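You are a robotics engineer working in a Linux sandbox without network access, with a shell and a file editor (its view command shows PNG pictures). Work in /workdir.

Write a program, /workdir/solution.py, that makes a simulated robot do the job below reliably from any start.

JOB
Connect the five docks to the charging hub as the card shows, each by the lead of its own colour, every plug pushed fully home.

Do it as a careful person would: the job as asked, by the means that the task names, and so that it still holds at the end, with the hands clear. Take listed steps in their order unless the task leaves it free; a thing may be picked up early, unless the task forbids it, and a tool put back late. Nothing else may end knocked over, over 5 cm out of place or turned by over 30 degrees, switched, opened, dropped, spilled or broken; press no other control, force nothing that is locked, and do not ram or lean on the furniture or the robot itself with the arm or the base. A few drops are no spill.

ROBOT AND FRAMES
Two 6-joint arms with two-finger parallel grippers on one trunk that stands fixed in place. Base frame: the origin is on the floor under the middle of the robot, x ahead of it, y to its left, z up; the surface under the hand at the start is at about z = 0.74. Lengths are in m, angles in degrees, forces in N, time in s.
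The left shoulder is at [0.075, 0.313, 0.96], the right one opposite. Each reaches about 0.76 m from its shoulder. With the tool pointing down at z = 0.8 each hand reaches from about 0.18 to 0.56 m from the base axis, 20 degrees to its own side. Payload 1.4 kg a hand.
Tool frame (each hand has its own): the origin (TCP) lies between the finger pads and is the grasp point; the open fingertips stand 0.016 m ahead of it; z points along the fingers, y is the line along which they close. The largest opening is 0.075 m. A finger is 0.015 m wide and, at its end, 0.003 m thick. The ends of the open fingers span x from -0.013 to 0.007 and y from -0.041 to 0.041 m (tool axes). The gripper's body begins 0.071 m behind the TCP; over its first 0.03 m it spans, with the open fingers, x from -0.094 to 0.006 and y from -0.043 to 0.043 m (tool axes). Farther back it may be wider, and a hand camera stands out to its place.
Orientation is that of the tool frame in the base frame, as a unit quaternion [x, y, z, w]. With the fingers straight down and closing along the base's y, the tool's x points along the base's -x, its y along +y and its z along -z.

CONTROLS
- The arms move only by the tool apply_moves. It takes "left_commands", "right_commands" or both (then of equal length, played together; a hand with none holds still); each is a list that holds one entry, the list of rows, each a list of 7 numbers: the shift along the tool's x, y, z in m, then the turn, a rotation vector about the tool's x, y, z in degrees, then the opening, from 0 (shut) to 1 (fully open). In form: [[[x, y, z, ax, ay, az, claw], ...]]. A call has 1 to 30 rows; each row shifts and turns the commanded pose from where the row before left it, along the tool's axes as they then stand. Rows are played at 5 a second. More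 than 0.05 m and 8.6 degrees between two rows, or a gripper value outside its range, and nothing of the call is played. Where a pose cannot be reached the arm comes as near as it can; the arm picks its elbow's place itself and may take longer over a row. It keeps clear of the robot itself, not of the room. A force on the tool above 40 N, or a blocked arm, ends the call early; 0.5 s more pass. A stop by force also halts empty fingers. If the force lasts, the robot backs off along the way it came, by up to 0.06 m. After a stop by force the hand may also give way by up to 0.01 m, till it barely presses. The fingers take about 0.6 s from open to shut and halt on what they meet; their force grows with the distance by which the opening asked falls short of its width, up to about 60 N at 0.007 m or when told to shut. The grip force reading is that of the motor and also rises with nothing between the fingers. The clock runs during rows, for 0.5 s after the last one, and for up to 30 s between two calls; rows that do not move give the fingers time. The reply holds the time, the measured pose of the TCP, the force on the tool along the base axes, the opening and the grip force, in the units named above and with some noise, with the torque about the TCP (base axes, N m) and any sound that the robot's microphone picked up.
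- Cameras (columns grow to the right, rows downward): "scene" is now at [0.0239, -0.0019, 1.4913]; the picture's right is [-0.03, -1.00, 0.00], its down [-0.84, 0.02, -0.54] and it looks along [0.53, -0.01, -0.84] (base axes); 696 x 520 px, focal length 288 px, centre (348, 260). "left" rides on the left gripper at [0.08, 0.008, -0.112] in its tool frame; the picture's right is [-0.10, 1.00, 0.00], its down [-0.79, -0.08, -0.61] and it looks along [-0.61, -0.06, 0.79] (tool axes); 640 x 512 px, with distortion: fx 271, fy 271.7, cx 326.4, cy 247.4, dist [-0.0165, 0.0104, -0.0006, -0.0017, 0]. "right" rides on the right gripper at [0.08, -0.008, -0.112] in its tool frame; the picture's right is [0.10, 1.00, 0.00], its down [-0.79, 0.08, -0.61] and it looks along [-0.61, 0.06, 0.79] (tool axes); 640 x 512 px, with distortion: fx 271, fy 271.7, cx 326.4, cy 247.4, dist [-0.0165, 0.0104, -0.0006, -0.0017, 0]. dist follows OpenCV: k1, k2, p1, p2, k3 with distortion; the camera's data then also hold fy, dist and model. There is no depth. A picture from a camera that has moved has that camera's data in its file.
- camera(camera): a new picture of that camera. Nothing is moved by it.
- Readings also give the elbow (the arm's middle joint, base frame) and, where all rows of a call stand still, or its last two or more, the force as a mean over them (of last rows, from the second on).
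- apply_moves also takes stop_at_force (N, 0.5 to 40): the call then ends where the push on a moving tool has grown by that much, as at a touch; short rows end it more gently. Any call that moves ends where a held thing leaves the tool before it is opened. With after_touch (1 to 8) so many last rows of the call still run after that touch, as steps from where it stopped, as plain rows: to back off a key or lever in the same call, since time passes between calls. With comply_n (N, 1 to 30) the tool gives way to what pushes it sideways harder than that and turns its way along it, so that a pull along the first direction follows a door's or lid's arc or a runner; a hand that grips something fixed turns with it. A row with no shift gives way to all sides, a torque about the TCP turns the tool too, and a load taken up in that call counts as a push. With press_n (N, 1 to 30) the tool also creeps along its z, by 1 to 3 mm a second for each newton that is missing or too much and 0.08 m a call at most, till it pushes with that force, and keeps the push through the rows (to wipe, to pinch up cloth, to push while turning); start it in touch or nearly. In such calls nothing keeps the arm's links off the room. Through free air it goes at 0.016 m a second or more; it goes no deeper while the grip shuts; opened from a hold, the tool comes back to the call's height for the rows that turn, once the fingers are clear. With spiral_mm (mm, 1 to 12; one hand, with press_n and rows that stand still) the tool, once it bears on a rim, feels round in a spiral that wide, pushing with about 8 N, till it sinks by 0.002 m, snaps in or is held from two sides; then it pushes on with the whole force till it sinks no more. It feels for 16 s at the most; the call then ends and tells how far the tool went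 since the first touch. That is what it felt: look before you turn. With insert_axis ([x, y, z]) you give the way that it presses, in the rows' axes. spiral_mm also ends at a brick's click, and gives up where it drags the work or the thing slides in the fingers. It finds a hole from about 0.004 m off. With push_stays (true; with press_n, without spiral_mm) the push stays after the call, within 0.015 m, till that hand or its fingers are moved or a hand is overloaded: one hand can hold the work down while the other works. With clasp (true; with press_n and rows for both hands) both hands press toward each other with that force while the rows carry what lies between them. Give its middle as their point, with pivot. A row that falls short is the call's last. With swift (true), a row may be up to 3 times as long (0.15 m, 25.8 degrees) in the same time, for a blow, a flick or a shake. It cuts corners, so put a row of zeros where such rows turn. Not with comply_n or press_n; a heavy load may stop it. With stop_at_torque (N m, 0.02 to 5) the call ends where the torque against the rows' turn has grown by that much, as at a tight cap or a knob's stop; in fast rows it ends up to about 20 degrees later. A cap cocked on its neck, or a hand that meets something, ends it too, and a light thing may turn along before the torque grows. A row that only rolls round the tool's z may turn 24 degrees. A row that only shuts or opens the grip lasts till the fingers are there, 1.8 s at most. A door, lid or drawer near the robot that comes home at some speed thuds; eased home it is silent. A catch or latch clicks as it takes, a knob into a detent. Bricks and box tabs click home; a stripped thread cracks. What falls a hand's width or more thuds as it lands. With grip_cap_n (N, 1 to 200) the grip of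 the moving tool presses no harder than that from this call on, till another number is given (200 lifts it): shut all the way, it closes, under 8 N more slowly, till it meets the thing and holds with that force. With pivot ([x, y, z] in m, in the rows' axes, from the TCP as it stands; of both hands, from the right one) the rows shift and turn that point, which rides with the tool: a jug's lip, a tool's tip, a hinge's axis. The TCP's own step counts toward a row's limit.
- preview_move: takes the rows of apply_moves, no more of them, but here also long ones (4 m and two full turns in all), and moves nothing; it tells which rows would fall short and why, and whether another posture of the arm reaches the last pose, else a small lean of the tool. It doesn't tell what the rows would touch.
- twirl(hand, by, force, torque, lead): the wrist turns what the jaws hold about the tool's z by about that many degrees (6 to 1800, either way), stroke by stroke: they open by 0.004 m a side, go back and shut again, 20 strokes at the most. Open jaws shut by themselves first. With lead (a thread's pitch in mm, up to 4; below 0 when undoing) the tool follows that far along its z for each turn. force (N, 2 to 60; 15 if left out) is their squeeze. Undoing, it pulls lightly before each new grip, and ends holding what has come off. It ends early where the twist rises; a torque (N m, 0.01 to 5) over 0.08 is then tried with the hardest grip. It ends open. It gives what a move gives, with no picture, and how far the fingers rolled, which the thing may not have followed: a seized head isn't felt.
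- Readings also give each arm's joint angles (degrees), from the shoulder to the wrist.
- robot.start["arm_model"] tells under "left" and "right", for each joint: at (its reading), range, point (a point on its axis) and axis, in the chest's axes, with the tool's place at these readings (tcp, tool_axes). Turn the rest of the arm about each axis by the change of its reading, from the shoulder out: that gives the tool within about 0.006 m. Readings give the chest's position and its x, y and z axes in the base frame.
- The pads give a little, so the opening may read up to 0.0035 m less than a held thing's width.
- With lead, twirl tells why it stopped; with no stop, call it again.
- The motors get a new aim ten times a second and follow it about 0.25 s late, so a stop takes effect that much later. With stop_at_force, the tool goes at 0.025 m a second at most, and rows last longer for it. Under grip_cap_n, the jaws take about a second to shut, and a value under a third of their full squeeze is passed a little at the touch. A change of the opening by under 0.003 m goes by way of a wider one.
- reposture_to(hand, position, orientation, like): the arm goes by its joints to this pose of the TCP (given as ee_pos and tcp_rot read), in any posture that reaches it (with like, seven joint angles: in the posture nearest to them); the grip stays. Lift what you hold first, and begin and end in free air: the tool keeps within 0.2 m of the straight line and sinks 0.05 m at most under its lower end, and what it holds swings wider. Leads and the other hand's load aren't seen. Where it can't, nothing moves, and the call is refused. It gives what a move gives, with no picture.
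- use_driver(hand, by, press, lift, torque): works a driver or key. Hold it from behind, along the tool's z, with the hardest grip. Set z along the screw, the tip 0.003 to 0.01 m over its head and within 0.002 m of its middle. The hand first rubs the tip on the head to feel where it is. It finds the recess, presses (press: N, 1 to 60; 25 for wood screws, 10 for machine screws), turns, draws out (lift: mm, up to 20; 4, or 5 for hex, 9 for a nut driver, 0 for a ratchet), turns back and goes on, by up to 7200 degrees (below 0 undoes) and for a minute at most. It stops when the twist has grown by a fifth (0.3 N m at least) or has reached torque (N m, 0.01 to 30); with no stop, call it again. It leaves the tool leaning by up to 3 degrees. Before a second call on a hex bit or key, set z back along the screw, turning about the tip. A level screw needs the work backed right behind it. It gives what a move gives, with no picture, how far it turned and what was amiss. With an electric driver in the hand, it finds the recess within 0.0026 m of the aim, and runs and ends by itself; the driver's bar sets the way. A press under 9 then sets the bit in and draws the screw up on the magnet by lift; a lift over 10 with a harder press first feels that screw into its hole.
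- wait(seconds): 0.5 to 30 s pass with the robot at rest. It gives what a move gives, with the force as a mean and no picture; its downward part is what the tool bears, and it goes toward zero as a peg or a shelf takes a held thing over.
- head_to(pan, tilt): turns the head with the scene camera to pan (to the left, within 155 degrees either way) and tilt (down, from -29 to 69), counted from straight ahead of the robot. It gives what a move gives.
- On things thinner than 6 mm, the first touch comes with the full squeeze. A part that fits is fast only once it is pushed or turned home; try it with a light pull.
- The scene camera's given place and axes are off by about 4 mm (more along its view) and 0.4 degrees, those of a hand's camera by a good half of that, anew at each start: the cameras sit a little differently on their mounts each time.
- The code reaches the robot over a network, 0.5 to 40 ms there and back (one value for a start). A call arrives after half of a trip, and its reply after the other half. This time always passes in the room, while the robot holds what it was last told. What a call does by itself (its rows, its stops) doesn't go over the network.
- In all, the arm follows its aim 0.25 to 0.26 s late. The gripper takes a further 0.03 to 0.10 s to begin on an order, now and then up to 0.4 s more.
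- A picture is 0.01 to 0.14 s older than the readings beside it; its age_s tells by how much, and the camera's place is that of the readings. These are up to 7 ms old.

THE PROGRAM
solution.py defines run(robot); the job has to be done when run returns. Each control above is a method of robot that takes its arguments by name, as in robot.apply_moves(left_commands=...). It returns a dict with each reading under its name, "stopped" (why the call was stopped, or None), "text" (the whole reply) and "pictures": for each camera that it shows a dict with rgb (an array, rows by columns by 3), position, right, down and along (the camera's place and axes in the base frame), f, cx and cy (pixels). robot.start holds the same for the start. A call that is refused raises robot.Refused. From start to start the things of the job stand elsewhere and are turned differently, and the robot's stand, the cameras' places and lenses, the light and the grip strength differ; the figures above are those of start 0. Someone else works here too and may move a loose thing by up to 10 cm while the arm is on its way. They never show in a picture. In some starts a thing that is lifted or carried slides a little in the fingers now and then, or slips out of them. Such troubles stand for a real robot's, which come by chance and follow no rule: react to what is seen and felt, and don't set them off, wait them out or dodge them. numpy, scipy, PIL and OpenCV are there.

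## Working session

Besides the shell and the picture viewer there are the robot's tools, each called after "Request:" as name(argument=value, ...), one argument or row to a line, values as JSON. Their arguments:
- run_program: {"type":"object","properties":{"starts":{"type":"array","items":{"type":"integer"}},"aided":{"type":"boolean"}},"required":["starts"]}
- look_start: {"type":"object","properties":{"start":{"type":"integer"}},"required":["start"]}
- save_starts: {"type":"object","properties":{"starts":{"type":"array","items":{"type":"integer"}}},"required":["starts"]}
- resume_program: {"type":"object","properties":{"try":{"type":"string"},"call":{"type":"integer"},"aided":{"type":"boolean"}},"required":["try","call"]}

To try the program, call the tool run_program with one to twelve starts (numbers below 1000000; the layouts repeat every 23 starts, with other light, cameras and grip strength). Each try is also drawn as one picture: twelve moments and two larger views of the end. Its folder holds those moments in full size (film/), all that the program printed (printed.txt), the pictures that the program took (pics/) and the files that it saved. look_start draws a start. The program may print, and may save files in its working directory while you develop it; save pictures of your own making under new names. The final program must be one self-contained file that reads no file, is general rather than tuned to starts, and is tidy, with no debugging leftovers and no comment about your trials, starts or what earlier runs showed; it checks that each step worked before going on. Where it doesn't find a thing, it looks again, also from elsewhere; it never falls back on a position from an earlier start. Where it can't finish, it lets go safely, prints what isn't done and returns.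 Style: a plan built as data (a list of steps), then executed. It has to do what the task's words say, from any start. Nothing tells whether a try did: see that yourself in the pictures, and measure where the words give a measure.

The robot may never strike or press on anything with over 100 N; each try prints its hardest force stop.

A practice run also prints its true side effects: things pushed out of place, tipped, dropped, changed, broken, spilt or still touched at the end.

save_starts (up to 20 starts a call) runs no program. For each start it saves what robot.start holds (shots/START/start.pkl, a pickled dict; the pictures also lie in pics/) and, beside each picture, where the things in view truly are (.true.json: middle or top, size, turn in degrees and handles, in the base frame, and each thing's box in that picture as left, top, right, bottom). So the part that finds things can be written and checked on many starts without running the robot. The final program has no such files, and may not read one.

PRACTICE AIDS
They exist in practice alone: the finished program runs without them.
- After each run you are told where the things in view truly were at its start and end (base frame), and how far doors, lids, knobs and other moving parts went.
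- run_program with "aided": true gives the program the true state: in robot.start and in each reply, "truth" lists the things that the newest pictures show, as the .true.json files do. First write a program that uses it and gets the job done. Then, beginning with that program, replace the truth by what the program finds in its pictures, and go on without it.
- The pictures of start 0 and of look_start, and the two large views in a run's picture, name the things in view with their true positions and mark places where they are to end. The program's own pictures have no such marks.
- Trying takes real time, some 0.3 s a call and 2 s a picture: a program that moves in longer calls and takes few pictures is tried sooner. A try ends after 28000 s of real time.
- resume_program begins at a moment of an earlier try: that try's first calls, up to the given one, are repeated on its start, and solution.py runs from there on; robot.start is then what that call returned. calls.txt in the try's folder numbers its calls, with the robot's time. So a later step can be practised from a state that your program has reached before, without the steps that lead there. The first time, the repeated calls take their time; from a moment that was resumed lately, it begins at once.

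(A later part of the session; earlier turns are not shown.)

```bash
cd /workdir; wc -l src/*.py; cat dev/env.sh; cat dev/build.sh; cat dev/final.py
```

```text
   231 src/a_geom.py
   287 src/b_view.py
    71 src/b_wcard.py
   294 src/b_xleads.py
   430 src/c_arm.py
   233 src/d_plan.py
   477 src/e_job.py
  2023 total
export OMP_NUM_THREADS=1 OPENBLAS_NUM_THREADS=1 MALLOC_MMAP_THRESHOLD_=1000000000 MALLOC_TRIM_THRESHOLD_=2000000000 PYTHONPATH=/workdir/dev:/workdir:$PYTHONPATH PYTHONDONTWRITEBYTECODE=1
cd /workdir; cat src/*.py dev/wrap.py > solution.py; python -m pyflakes solution.py 2>/dev/null; python -c "import ast;ast.parse(open('solution.py').read())"
import glob,re
head='''"""Connects five docks to a charging hub as the card shows, each by the lead of its own colour.

The head camera finds the station and the card; the hand cameras read the card again, find the leads and
keep the arms calibrated on the station. Each plug is taken, checked in the fingers, lined up and pushed
until it is heard to snap home. Plugs that lie badly are first shifted, rolled over or raked nearer.
"""
'''
text=head+''.join(open(f).read() for f in sorted(glob.glob('/workdir/src/*.py')))
text=''.join(l for l in text.splitlines(True) if not l.lstrip().startswith('LOG('))
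text=re.sub(r'\n\n+# -----',r'\n\n\n# -----',text)
assert 'LOG' not in text
open('/workdir/final.py','w').write(text)
```

```bash
cd /workdir; cat src/e_job.py
```

```text
# ---------------------------------------------------------------- the job

# From where each hand looks over the table: its place and tilt, and the middle of what it sees well.
LOOKOUTS = [("left", (-0.11, 0.37, 0.17), 0, (-0.1, 0.37)), ("left", (0.04, 0.47, 0.16), 22, (0.13, 0.42)),
            ("left", (-0.11, 0.14, 0.17), 0, (-0.1, 0.14)), ("right", (-0.11, -0.3, 0.17), 0, (-0.1, -0.3)),
            ("right", (0.04, -0.4, 0.16), 22, (0.13, -0.35)), ("right", (-0.11, -0.07, 0.17), 0, (-0.1, -0.07))]
# Sideways and upward offsets for successive tries at a socket.
NUDGES = np.array([(0, 0.0012), (0, 0.002), (0, 0), (0.0012, 0.0012), (-0.0012, 0.0012)])
# The course of a push: the depth that the tongue's tip is aimed at, and the share of the force.
PUSH = np.array([(0.001, 0), (0.004, 0), (0.007, 0), (0.01, 0), (0.01, 0.08), (0.01, 0.2), (0.01, 0.4), (0.01, 0.7),
                 (0.01, 1), (0.01, 1), (0.01, 1), (0.009, 0.6), (0.008, 0.25), (0.006, 0)])
PUSH_FORCES = (15, 19, 22)
LAST_PRESS = np.array([0.2, 0.5, 0.8, 1, 1, 1, 0.6, 0.25, 0.1])
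# How a plug may have moved in the fingers: the first guess along it and upward, the doubt of those two
# and of its pitch, and by how much that guess has to fit better than the others.
SLIDES = [(0, 0, 0.003, 0.0007, 0.04, 0), (-0.005, 0, 0.003, 0.0007, 0.04, 0.02), (0.005, 0, 0.003, 0.0007, 0.04, 0.02),
          (0, 0, 0.003, 0.003, 0.12, 0.12), (0, -0.004, 0.003, 0.003, 0.12, 0.12)]
# The course of a hoist: x, how far inward of the side lane, the height and the hand's tilt.
HOIST = [(-0.15, 0.2, 0.2, 35), (-0.22, 0.2, 0.45, 80), (-0.22, 0.2, 0.68, 110), (-0.06, 0, 0.68, 110),
         (-0.04, 0, 0.5, 80), (-0.09, 0.3, 0.08, 25)]


class Job:
    def __init__(self, robot):
        self.rig = Rig(robot)
        self.table = self.ports = None
        self.planners = {}
        self.inspected = 0

    def carry_out(self, plan):
        """Run the steps in their order, each up to its number of tries. True if all of them worked."""
        return all([self.attempt(*step) for step in plan])

    def attempt(self, tries, action, *arguments):
        for _ in range(tries):
            try:
                if action(*arguments) is not False:
                    return True
            except (Setback, ValueError, cv2.error) as setback:
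                print(f"{action.__name__} {' '.join(map(str, arguments))}: {setback}")
                with suppress(Setback):
                    self.let_go()
        return False

    def socket(self, colour, kind):
        return Pose([0, PORT_Y[self.ports[colour]] if kind == "hub" else DOCK_Y[colour], SOCKET_Z])

    def planner(self, colour, kind):
        return self.planners.setdefault((colour, kind), Planner(self.rig, colour, kind, self.socket(colour, kind)))

    def missing(self):
        return [(colour, kind) for colour in COLOURS for kind in PLUG_SIZE
                if not self.table or (colour, kind) not in self.table.seated]

    def use(self, arm):
        """Clear the other arm away."""
        if self.rig.active not in (None, arm):
            self.rig.active.park()
        self.rig.active = arm
        arm.regain_aim()
        return arm

    def park(self, side):
        self.rig.arms[side].park()
        if self.rig.active is self.rig.arms[side]:
            self.rig.active = None

    # Getting to know the scene

    def find_scene(self):
        for pan, tilt in ((0, 58), (-10, 50), (10, 64), (0, 45)):
            self.rig.call("head_to", pan=pan, tilt=tilt)
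            view = View(self.rig.call("camera", camera="scene")["pictures"]["scene"])
            station = find_station(view)
            if station:
                view.camera = station.inv() * view.camera
                card = Card(view)
                if card.match > 0.45:
                    card.read(view)
                    self.rig.calibration = Calibration(station)
                    self.rig.table = self.table = Table(card)
                    return
        raise Setback("the charging station and its card were not found")

    def calibrate(self, side):
        arm, mount = self.use(self.rig.arms[side]), None
        for y in (0.06, 0.12, 0.0, 0.18):
            arm.travel(Pose([-0.12, 0.02 + arm.sign * y, 0.05], hand_axes(0, np.radians(20))), opening=WIDE_OPEN)
            if not mount:
                mount = fit_fingertips(View(self.rig.call("camera", camera=side)["pictures"][side]), arm.mount)
                arm.mount = mount or arm.mount
            if arm.look().fixed and mount:
                return
        raise Setback("the hand's camera could not be calibrated")

    def look_over(self, number):
        side, place, tilt, _ = LOOKOUTS[number]
        arm = self.use(self.rig.arms[side])
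        arm.travel(Pose(place, hand_axes(0, np.radians(tilt))), opening=0)
        self.table.take_in(arm.look(), {colour for colour, _ in self.missing()})
        LOG("seen", number, self.table.show())

    def read_card(self):
        """Read the card from near by as well, past the appliances, until all its rows are clear."""
        card = self.table.card
        for side, y in (("left", 0.1), ("left", 0.2), ("right", 0.0), ("right", -0.35)):
            arm = self.use(self.rig.arms[side])
            heading = np.arctan2(card.place[1] - 0.08 - y, card.place[0] + 0.1)
            arm.travel(Pose([-0.04, y, 0.27], hand_axes(heading, np.radians(60))), opening=0)
            card.read(arm.look())
            LOG("card", card.ports(), card.digits.max(1).round(2), np.diff(np.sort(card.digits))[:, -1].round(2))
            if card.ports():
                break
        self.ports = card.ports(doubtful=1)
        if not self.ports:
            raise Setback("the card could not be read")

    def rank(self, colour):
        """Leads on the left come first, and on each side those that no other lead lies in the way of."""
        places = [plug.pose.p for plug in self.table.plugs[colour]] or [np.array([1, DOCK_Y[colour]])]
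        return places[0][1] < 0, min(place[0] + 0.5 * abs(place[1]) for place in places)

    # Getting hold of a plug

    def connect(self, colour, kind):
        """Take the plug and bring it to its socket, or at least nearer. True once it is seated."""
        self.check_sounds()
        if (colour, kind) not in self.table.seated:
            planner = self.planner(colour, kind)
            hold = self.approach(planner)
            LOG("HOLD", colour, kind, hold.purpose, *((hold.arm.side, "cost %.1f" % hold.cost, hold.pose.p, "tilt %.0f" % np.degrees(np.arccos(-hold.pose.R[2, 2])), "heading %.0f" % np.degrees(np.arctan2(-hold.pose.R[0, 1], hold.pose.R[1, 1])), hold.end and hold.end.p) if hold.arm else ("-", "cost", "0")))
            actions = {"insert": self.insert, "shift": self.shift, "rake": self.rake, "hoist": self.hoist}
            actions[hold.purpose](hold, planner)
        return (colour, kind) in self.table.seated

    def search(self, planner):
        """Look from one place after another, beginning near where the plug is thought to be, until there is a hold."""
        plug, side = self.table.plug(planner.colour, planner.kind), self.rig.active and self.rig.active.side
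        near = (plug.pose.p if plug else self.table.last_seen[planner.colour, planner.kind])[:2]
        for number in np.argsort([np.linalg.norm(out[3] - near) + 0.1 * (out[0] != side) for out in LOOKOUTS]):
            self.look_over(number)
            hold = planner.choose() if self.table.plug(planner.colour, planner.kind) else NO_HOLD
            if hold.purpose:
                return hold
        return planner.choose()

    def approach(self, planner):
        """Hover over the best grip, looking and choosing anew until the choice stands."""
        colour, kind = planner.colour, planner.kind
        hold, searched = planner.choose() if self.table.plug(colour, kind) else NO_HOLD, False
        for turn in range(6):
            if not (hold.purpose or searched):
                hold, searched = self.search(planner), True
            if not hold.purpose:
                break
            if not hold.arm:
                return hold
            arm, hover, plug = self.use(hold.arm), hold.pose.shifted(HOVER), self.table.plug(colour, kind)
            planner.tried.append(hold.pose)
            arm.travel(hover, opening=hold.opening, lift=0.07)
            planner.tried.pop()
            self.table.take_in(arm.look(), [colour])
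            LOG("hover", hold.purpose, self.table.show(colour), (arm.pose().p - hover.p) * 1000)
            if plug and not self.table.plug(colour, kind):
                if not searched or np.linalg.norm(self.table.last_seen[colour, kind] - plug.pose.p) > 0.008:
                    self.table.last_seen[colour, kind] = plug.pose.p
                    hold, searched = NO_HOLD, False
                    continue
                # The search has found it where it was, so it is only hidden from here.
                LOG("trusted")
                self.table.plugs[colour].append(plug)
            hold = planner.choose(0.3 + 0.6 * turn)
            if hold.arm is arm and np.linalg.norm(hover.twist_to(hold.pose.shifted(HOVER)) * Chain.SCALE) < 0.035:
                planner.tried.append(hold.pose)
                return hold
        raise Setback("no grip on it was found")

    def pick_up(self, hold, planner):
        """Close the fingers on the plug and lift it off the table."""
        arm, plug = hold.arm, self.table.plug(planner.colour, planner.kind)
        arm.touch_down(hold.pose, hold.opening)
        arm.close()
        tool = arm.pose()
        height = tool(REAR_CORNER)[2]
        LOG("took", "gap %.1f" % (arm.gap * 1000), (tool.p - hold.pose.p) * 1000, "height %.1f" % (height * 1000), "plug z %.1f" % (plug.pose.p[2] * 1000))
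        self.table.forget(plug.colour)
        if arm.gap < 0.008:
            raise Setback("the fingers missed it")
        side = tool.R[:, 1] * np.sign(tool.R[:, 1] @ np.cross(UP, plug.pose.R[:, 0]))
        ahead = unit(np.cross(side, UP))
        place = np.r_[plug.pose.p[:2], plug.size[2] / 2 + (height if height < 0.0025 else 0)]
        arm.held = plug.placed(tool.inv() * Pose(place, np.c_[ahead, side, np.cross(ahead, side)]))
        arm.held.pose.p[1] = 0
        arm.go(hold.pose.shifted(0.02 * UP))

    def check_hold(self, arm):
        """Look where the plug sits in the fingers. False if the picture does not tell."""
        plug = arm.held
        if not plug.fills(arm.gap):
            raise Setback(f"the fingers are {arm.gap * 1000:.1f} mm apart, which is not its width")
        view = arm.look()
        guess, ignore, fits = view.tool * plug.pose, dock_mask(view, plug.colour), []
        for along, up, doubt_along, doubt_up, doubt_pitch, handicap in SLIDES:
            modes = np.diag([doubt_along, 0.0006, doubt_up, 0.015, doubt_pitch, 0.015]) @ np.kron(np.eye(2), guess.R.T)
            slid = plug.placed(guess * Pose([along, 0, up]))
            fits.append(slid.refined(view, modes.T @ modes, (6, 3, 2), ignore, 0.0004))
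            fits[-1].fit -= handicap
        seen = max(fits, key=lambda fitted: fitted.fit)
        front, rear = seen.pose.local(view.tool(np.array([FRONT_CORNER, REAR_CORNER])))
        LOG("held", fits.index(seen), "fit %.2f" % seen.fit, (guess.local(seen.pose.p) * 1000).round(1), np.degrees(rotvec(guess.R.T @ seen.pose.R)).round(1), "front %.1f" % (front[0] * 1000), "rear z %.1f" % (rear[2] * 1000), "| free %.2f" % (fits[3].fit + 0.12), (guess.local(fits[3].pose.p) * 1000).round(1))
        if seen.fit < 0.3:
            return False
        plug.pose = view.tool.inv() * seen.pose
        if not (-0.004 < front[0] < 0.0125 and rear[2] < 0.003):
            raise Setback("it sits badly in the fingers")
        return True

    # Plugging in

    def at_socket(self, plug, depth, sideways=0.0, up=0.0):
        """The pose of the hand that holds the plug with the tongue's tip that deep in its socket."""
        offset = [depth - plug.tongue - plug.size[0] / 2, sideways, up]
        return self.socket(plug.colour, plug.kind).shifted(offset) * plug.pose.inv()

    def insert(self, hold, planner):
        crossed = self.table.crossed(planner.colour) and not planner.anchor()
        self.pick_up(hold, planner)
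        arm, plug = hold.arm, hold.arm.held
        for _, kind in [key for key in self.missing() if key[0] == plug.colour]:
            if Plug(plug.colour, kind, plug.pose).fills(arm.gap):
                plug.kind = kind
        if not self.check_hold(arm):
            raise Setback("it is not seen in the fingers")
        # The plug leads the way, so that its cable trails straight behind it, and turns only near the socket.
        port = self.socket(plug.colour, plug.kind).p[1]
        across = hold.pose.p[1] - port
        via = Pose([-0.085, port + 0.1 * np.sign(across), 0.047], about(2, -0.87 * np.sign(across))) * plug.pose.inv()
        # A cable that lies across another lead is lifted off it first, or it would drag that one along.
        above = hold.pose.shifted(0.17 * UP)
        vias = [pose for pose, wanted in ((above, crossed), (via, abs(across) > 0.15))
                if wanted and arm.ease(pose[None], arm.gap)[0] > 0]
        LOG("vias", crossed, len(vias))
        # There it waits where the camera does not see it against its own colour.
        waiting = (-0.035, 0, 0.018) if plug.kind == "hub" else (-0.05, -0.05 * np.sign(port), 0.02)
        self.table.last_seen[plug.colour, plug.kind] = (hold.pose.p + [-0.1, port, 0]) / 2
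        arm.travel(*vias, self.at_socket(plug, *waiting), step=0.025, lift=0.06)
        # An arm that reaches across drifts sideways as it pushes; the aim allows for that.
        drift = np.array([-0.003 * np.sin(arm.q[0]) ** 3, 0])
        for number, offset in enumerate(NUDGES):
            nudge, seen = offset - drift, self.check_hold(arm)
            self.line_up(arm, nudge)
            if self.push(arm, nudge, PUSH_FORCES[:number + 2]):
                return self.leave(arm)
            tip = arm.pose().p - self.at_socket(plug, 0, *nudge).p
            drift = 0.6 * drift + 0.25 * np.clip(tip[1:], -0.004, 0.004)
            arm.go(self.at_socket(plug, -0.012, *nudge), self.at_socket(plug, *waiting))
            if not seen:
                break
            if number % 2 or tip[0] > plug.tongue - 0.0075:
                self.shed_cable(arm, self.at_socket(plug, *waiting))
        raise Setback("it did not go into its socket")

    @staticmethod
    def shed_cable(arm, pose):
        """From the pose, draw the plug backward over the table, so that a cable on its tongue stays behind."""
        low = pose.shifted((0.002 - pose(REAR_CORNER)[2]) * UP)
        course = low.shifted(np.array([(0, 0, 0), (-0.045, 0, 0), (-0.045, 0, 0.03)]))
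        LOG("shed", arm.ease(course, arm.gap))
        if arm.ease(course, arm.gap).all():
            arm.go(*course, pose, free=False)

    def line_up(self, arm, nudge):
        """Bring the tongue right before its socket."""
        arm.go(self.at_socket(arm.held, -0.016, *nudge))
        arm.look()
        arm.close_in(self.at_socket(arm.held, -0.006, *nudge), np.array([-0.01, 0, 0]), 0.0012)

    def push(self, arm, nudge=(0, 0), forces=PUSH_FORCES):
        """Put the tongue in and push, harder each time as long as it stays there. True if the plug snaps home."""
        plug, snaps = arm.held, self.rig.snaps
        mouth = self.at_socket(plug, 0, *nudge)
        for force in forces:
            depths = np.maximum(PUSH[:, 0], (arm.pose().p - mouth.p)[0])
            arm.press(mouth.shifted(vectors(depths, 0, 0)), force * PUSH[:, 1])
            tip = arm.pose().p - mouth.p
            LOG("   push", force, (tip * 1000).round(1), (np.array(nudge) * 1000).round(1), "tongue %.1f" % (plug.tongue * 1000))
            if self.rig.snaps > snaps:
                # The catch takes a little before the end of the way, so the plug gets one more press.
                arm.press(arm.pose().shifted(vectors(np.full(len(LAST_PRESS), 0.002), 0, 0)), force * LAST_PRESS)
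                LOG("   home", ((arm.pose().p - mouth.p - tip) * 1000).round(1), arm.reading("contact_force"))
                return True
            if tip[0] < max(plug.tongue - 0.0085, -0.001) or np.linalg.norm(tip[1:]) > 0.005:
                break
        return False

    def leave(self, arm):
        """Let go of a seated plug."""
        plug = arm.held
        home = self.socket(plug.colour, plug.kind).shifted([-plug.size[0] / 2, 0, 0])
        self.table.seated[plug.colour, plug.kind] = plug.placed(home)
        LOG("SEATED", plug.colour, plug.kind)
        arm.open(plug.size[1] + 0.008)
        arm.go(arm.pose().shifted([-0.006, 0, 0.025]), step=0.01)

    # Moving a plug that cannot be taken straight to its socket

    def shift(self, hold, planner):
        self.pick_up(hold, planner)
        self.lay_down(hold.arm, hold.end, hold.opening)

    def lay_down(self, arm, end, opening):
        plug = arm.held
        self.table.last_seen[plug.colour, plug.kind] = (arm.pose().p + end.p) / 2
        arm.travel(end.shifted(HOVER), step=0.025, lift=0.06)
        arm.go(end, free=False)
        lying = arm.pose() * plug.pose
        self.planner(plug.colour, plug.kind).rolled += lying.R[2, 1]
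        self.table.plugs[plug.colour] = [plug.placed(Pose([*lying.p[:2], plug.size[2] / 2], about(2, lying.yaw)))]
        self.release(arm, opening)

    def rake(self, hold, planner):
        arm = hold.arm
        arm.touch_down(hold.pose, 0)
        self.table.forget(planner.colour)
        self.table.last_seen[planner.colour, planner.kind] = (hold.pose.p + 3 * hold.end.p) / 4
        arm.slide(hold.end)
        LOG("raked", (arm.pose().p - hold.end.p) * 1000, arm.reading("contact_force"))
        arm.go(arm.pose().shifted(HOVER), free=False)

    def hoist(self, _, planner):
        """Lift the lead by its other plug until the one that hangs over the edge comes up, and lay it out."""
        other = planner.other_end()
        if planner.anchor():
            arm = self.take_seated(other)
            self.unseat(other.colour, other.kind)
            arm.go(arm.pose().shifted([-0.03, 0, 0]), step=0.005, free=False)
        else:
            planner = self.planner(other.colour, other.kind)
            hold = self.approach(planner)
            if hold.purpose not in ("insert", "shift"):
                raise Setback("it hangs over the edge, and its other plug cannot be taken")
            arm = hold.arm
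            self.pick_up(hold, planner)
        self.table.forget(other.colour)
        lane = SIDE_LANE[arm.side]
        self.table.last_seen.update({(other.colour, kind): np.array([-0.1, lane, 0]) for kind in PLUG_SIZE})
        arm.travel(*[Pose([x, lane - inward * arm.sign, z], hand_axes(-2 * inward * arm.sign, np.radians(tilt)))
                     for x, inward, z, tilt in HOIST], step=0.02, lift=0.06)
        self.let_go()

    @staticmethod
    def release(arm, opening):
        arm.open(opening)
        arm.go(arm.pose().shifted(HOVER), free=False)

    def put_aside(self, arm):
        """Lay the held plug where it can be taken anew."""
        plug, lying = arm.held, arm.pose() * arm.held.pose
        planner = self.planner(plug.colour, plug.kind)
        on_side = abs(arm.gap + 0.0005 - plug.size[2]) < 0.0008
        below = Pose([*lying.p[:2], plug.size[1 if on_side else 2] / 2], about(2, lying.yaw))
        spots = planner.resting_places(plug.placed(below))
        _, end = planner.laying(arm, plug.pose.inv(), arm.gap + 0.012, on_side, *spots)
        LOG("aside", on_side, end and end.p)
        if end:
            if lying.p[0] > -0.04 and -0.27 < lying.p[1] < 0.35:
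                arm.go(arm.pose().shifted([-0.02, 0, 0]), free=False)
            self.lay_down(arm, end, arm.gap + 0.012)

    def let_go(self):
        """Lay down whatever the hand holds, clear of the station, and lift the hand."""
        arm = self.rig.active
        if arm is None:
            return
        if arm.held and arm.gap > 0.008:
            with suppress(Setback):
                self.put_aside(arm)
        tool = arm.pose()
        if arm.held:
            self.table.last_seen[arm.held.colour, arm.held.kind] = tool.p
        if arm.held and arm.gap > 0.008 and tool.p[2] > 0.028:
            back = min(-0.1 - tool.p[0], 0) if -0.27 < tool.p[1] < 0.35 else 0
            lowest = min(tool(REAR_CORNER)[2], tool(arm.held.corners())[:, 2].min())
            arm.go(tool.shifted([back, 0, 0]), tool.shifted([back, 0, 0.002 - lowest]), free=False)
        if arm.held or arm.pose().p[2] < 0.045:
            self.release(arm, max(arm.opening, arm.gap + 0.01))
        arm.regain_aim()

    # Making sure

    def best_arm(self, socket):
        """The arm and the tilt that suit a socket best."""
        _, side, tilt = min((cost + 0.5 * (arm is not self.rig.active), side, tilt)
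                            for side, arm in self.rig.arms.items()
                            for cost, tilt in zip(socket_cost(arm, socket) + tilt_cost(TILTS), TILTS))
        return self.use(self.rig.arms[side]), tilt

    def some_came_out(self):
        return self.rig.snaps - self.rig.pops < len(self.table.seated)

    def check_sounds(self):
        if self.some_came_out():
            self.inspect()

    def inspect(self):
        """Look for empty sockets; if that does not explain what was heard, try one plug after another."""
        if self.inspected == self.rig.snaps + self.rig.pops:
            return
        for y in sorted((-0.182, 0, 0.222), key=lambda y: y * (-self.rig.active.sign if self.rig.active else 1)):
            arm, _ = self.best_arm(Pose([0, y, SOCKET_Z]))
            arm.travel(Pose([-0.04, y, 0.1], hand_axes(0, np.radians(20))), opening=0)
            view = arm.look()
            for place in station_marks(view, view.camera, 2)[:, :3]:
                for key in list(self.table.seated):
                    if np.allclose(place, self.socket(*key).p):
                        LOG("EMPTY", key)
                        self.unseat(*key)
        for plug in reversed(list(self.table.seated.values())):
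            if self.some_came_out():
                arm = self.take_seated(plug)
                self.push(arm)
                self.leave(arm)
        self.rig.pops = self.rig.snaps - len(self.table.seated)
        self.inspected = self.rig.snaps + self.rig.pops

    def viewpoint(self, plug):
        """The arm and the pose for looking down on a seated plug, along the row and between the open fingers."""
        heading, tilt = combinations(np.radians([-90, 90]), np.radians([0, 10, 20, 30, 40]))
        poses = Pose(plug.pose.p + vectors(-0.008, 0.02 * np.sin(heading), 0.06 + 0.03 * tilt), hand_axes(heading, tilt))
        arms = list(self.rig.arms.values())
        costs = np.array([price(arm.ease(poses, WIDE_OPEN)) + 2 * tilt + 0.5 * (arm is not self.rig.active) for arm in arms])
        number, best = np.unravel_index(costs.argmin(), costs.shape)
        LOG("viewpoint", arms[number].side, np.degrees([heading[best], tilt[best]]), "%.1f" % costs.min())
        return arms[number], poses[best]

    def measure_seat(self, plug):
        arm, pose = self.viewpoint(plug)
        self.use(arm).travel(pose, opening=WIDE_OPEN, lift=0.085)
        view = arm.look()
        seen = plug.as_seated(view)
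        LOG("SEAT", plug.colour, plug.kind, view.fixed, "fit %.2f" % seen.fit, ((seen.front - plug.front) * 1000).round(1), np.degrees(rotvec(seen.pose.R)).round(1))
        return seen

    def unseat(self, colour, kind):
        self.table.last_seen[colour, kind] = self.table.seated.pop((colour, kind)).pose.p - [0.06, 0, 0]

    def take_seated(self, plug):
        """Close the fingers on a plug in its socket; returns the arm."""
        arm, tilt = self.best_arm(self.socket(plug.colour, plug.kind))
        pose = grip_pose(plug.pose.p, 0.0, tilt, 0.0, SOCKET_Z - 0.005)
        arm.travel(pose.shifted(HOVER), opening=plug.size[1] + 0.008)
        arm.look()
        arm.go(pose.shifted(0.018 * UP), pose, free=False)
        arm.close()
        LOG("PRESS", plug.colour, plug.kind, "gap %.1f" % (arm.gap * 1000))
        if not plug.fills(arm.gap):
            self.unseat(plug.colour, plug.kind)
            raise Setback(f"the {plug.colour} {plug.kind} plug is not in its socket")
        arm.held = plug.placed(arm.pose().inv() * plug.pose)
        return arm


def run(robot):
    job = Job(robot)
    # A step is the number of tries it gets, an action and its arguments.
    finding = [(1, job.park, "left"), (1, job.park, "right"), (2, job.find_scene)]
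    survey = [(2, job.calibrate, "right"), (2, job.look_over, 4), (2, job.look_over, 3),
              (2, job.calibrate, "left"), (2, job.look_over, 1), (2, job.look_over, 0), (2, job.read_card)]
    ending = [(3, job.park, "left"), (3, job.park, "right")]
    if job.carry_out(finding) and job.carry_out(survey):
        wiring = [(7, job.connect, colour, kind)
                  for colour in sorted(COLOURS, key=job.rank) for kind in ("hub", "dock")]
        job.carry_out((wiring + [(2, job.inspect)]) * 3)
    job.carry_out(ending)
    print("Not connected:", ", ".join(f"the {colour} {kind} plug" for colour, kind in job.missing()) or "nothing")
```

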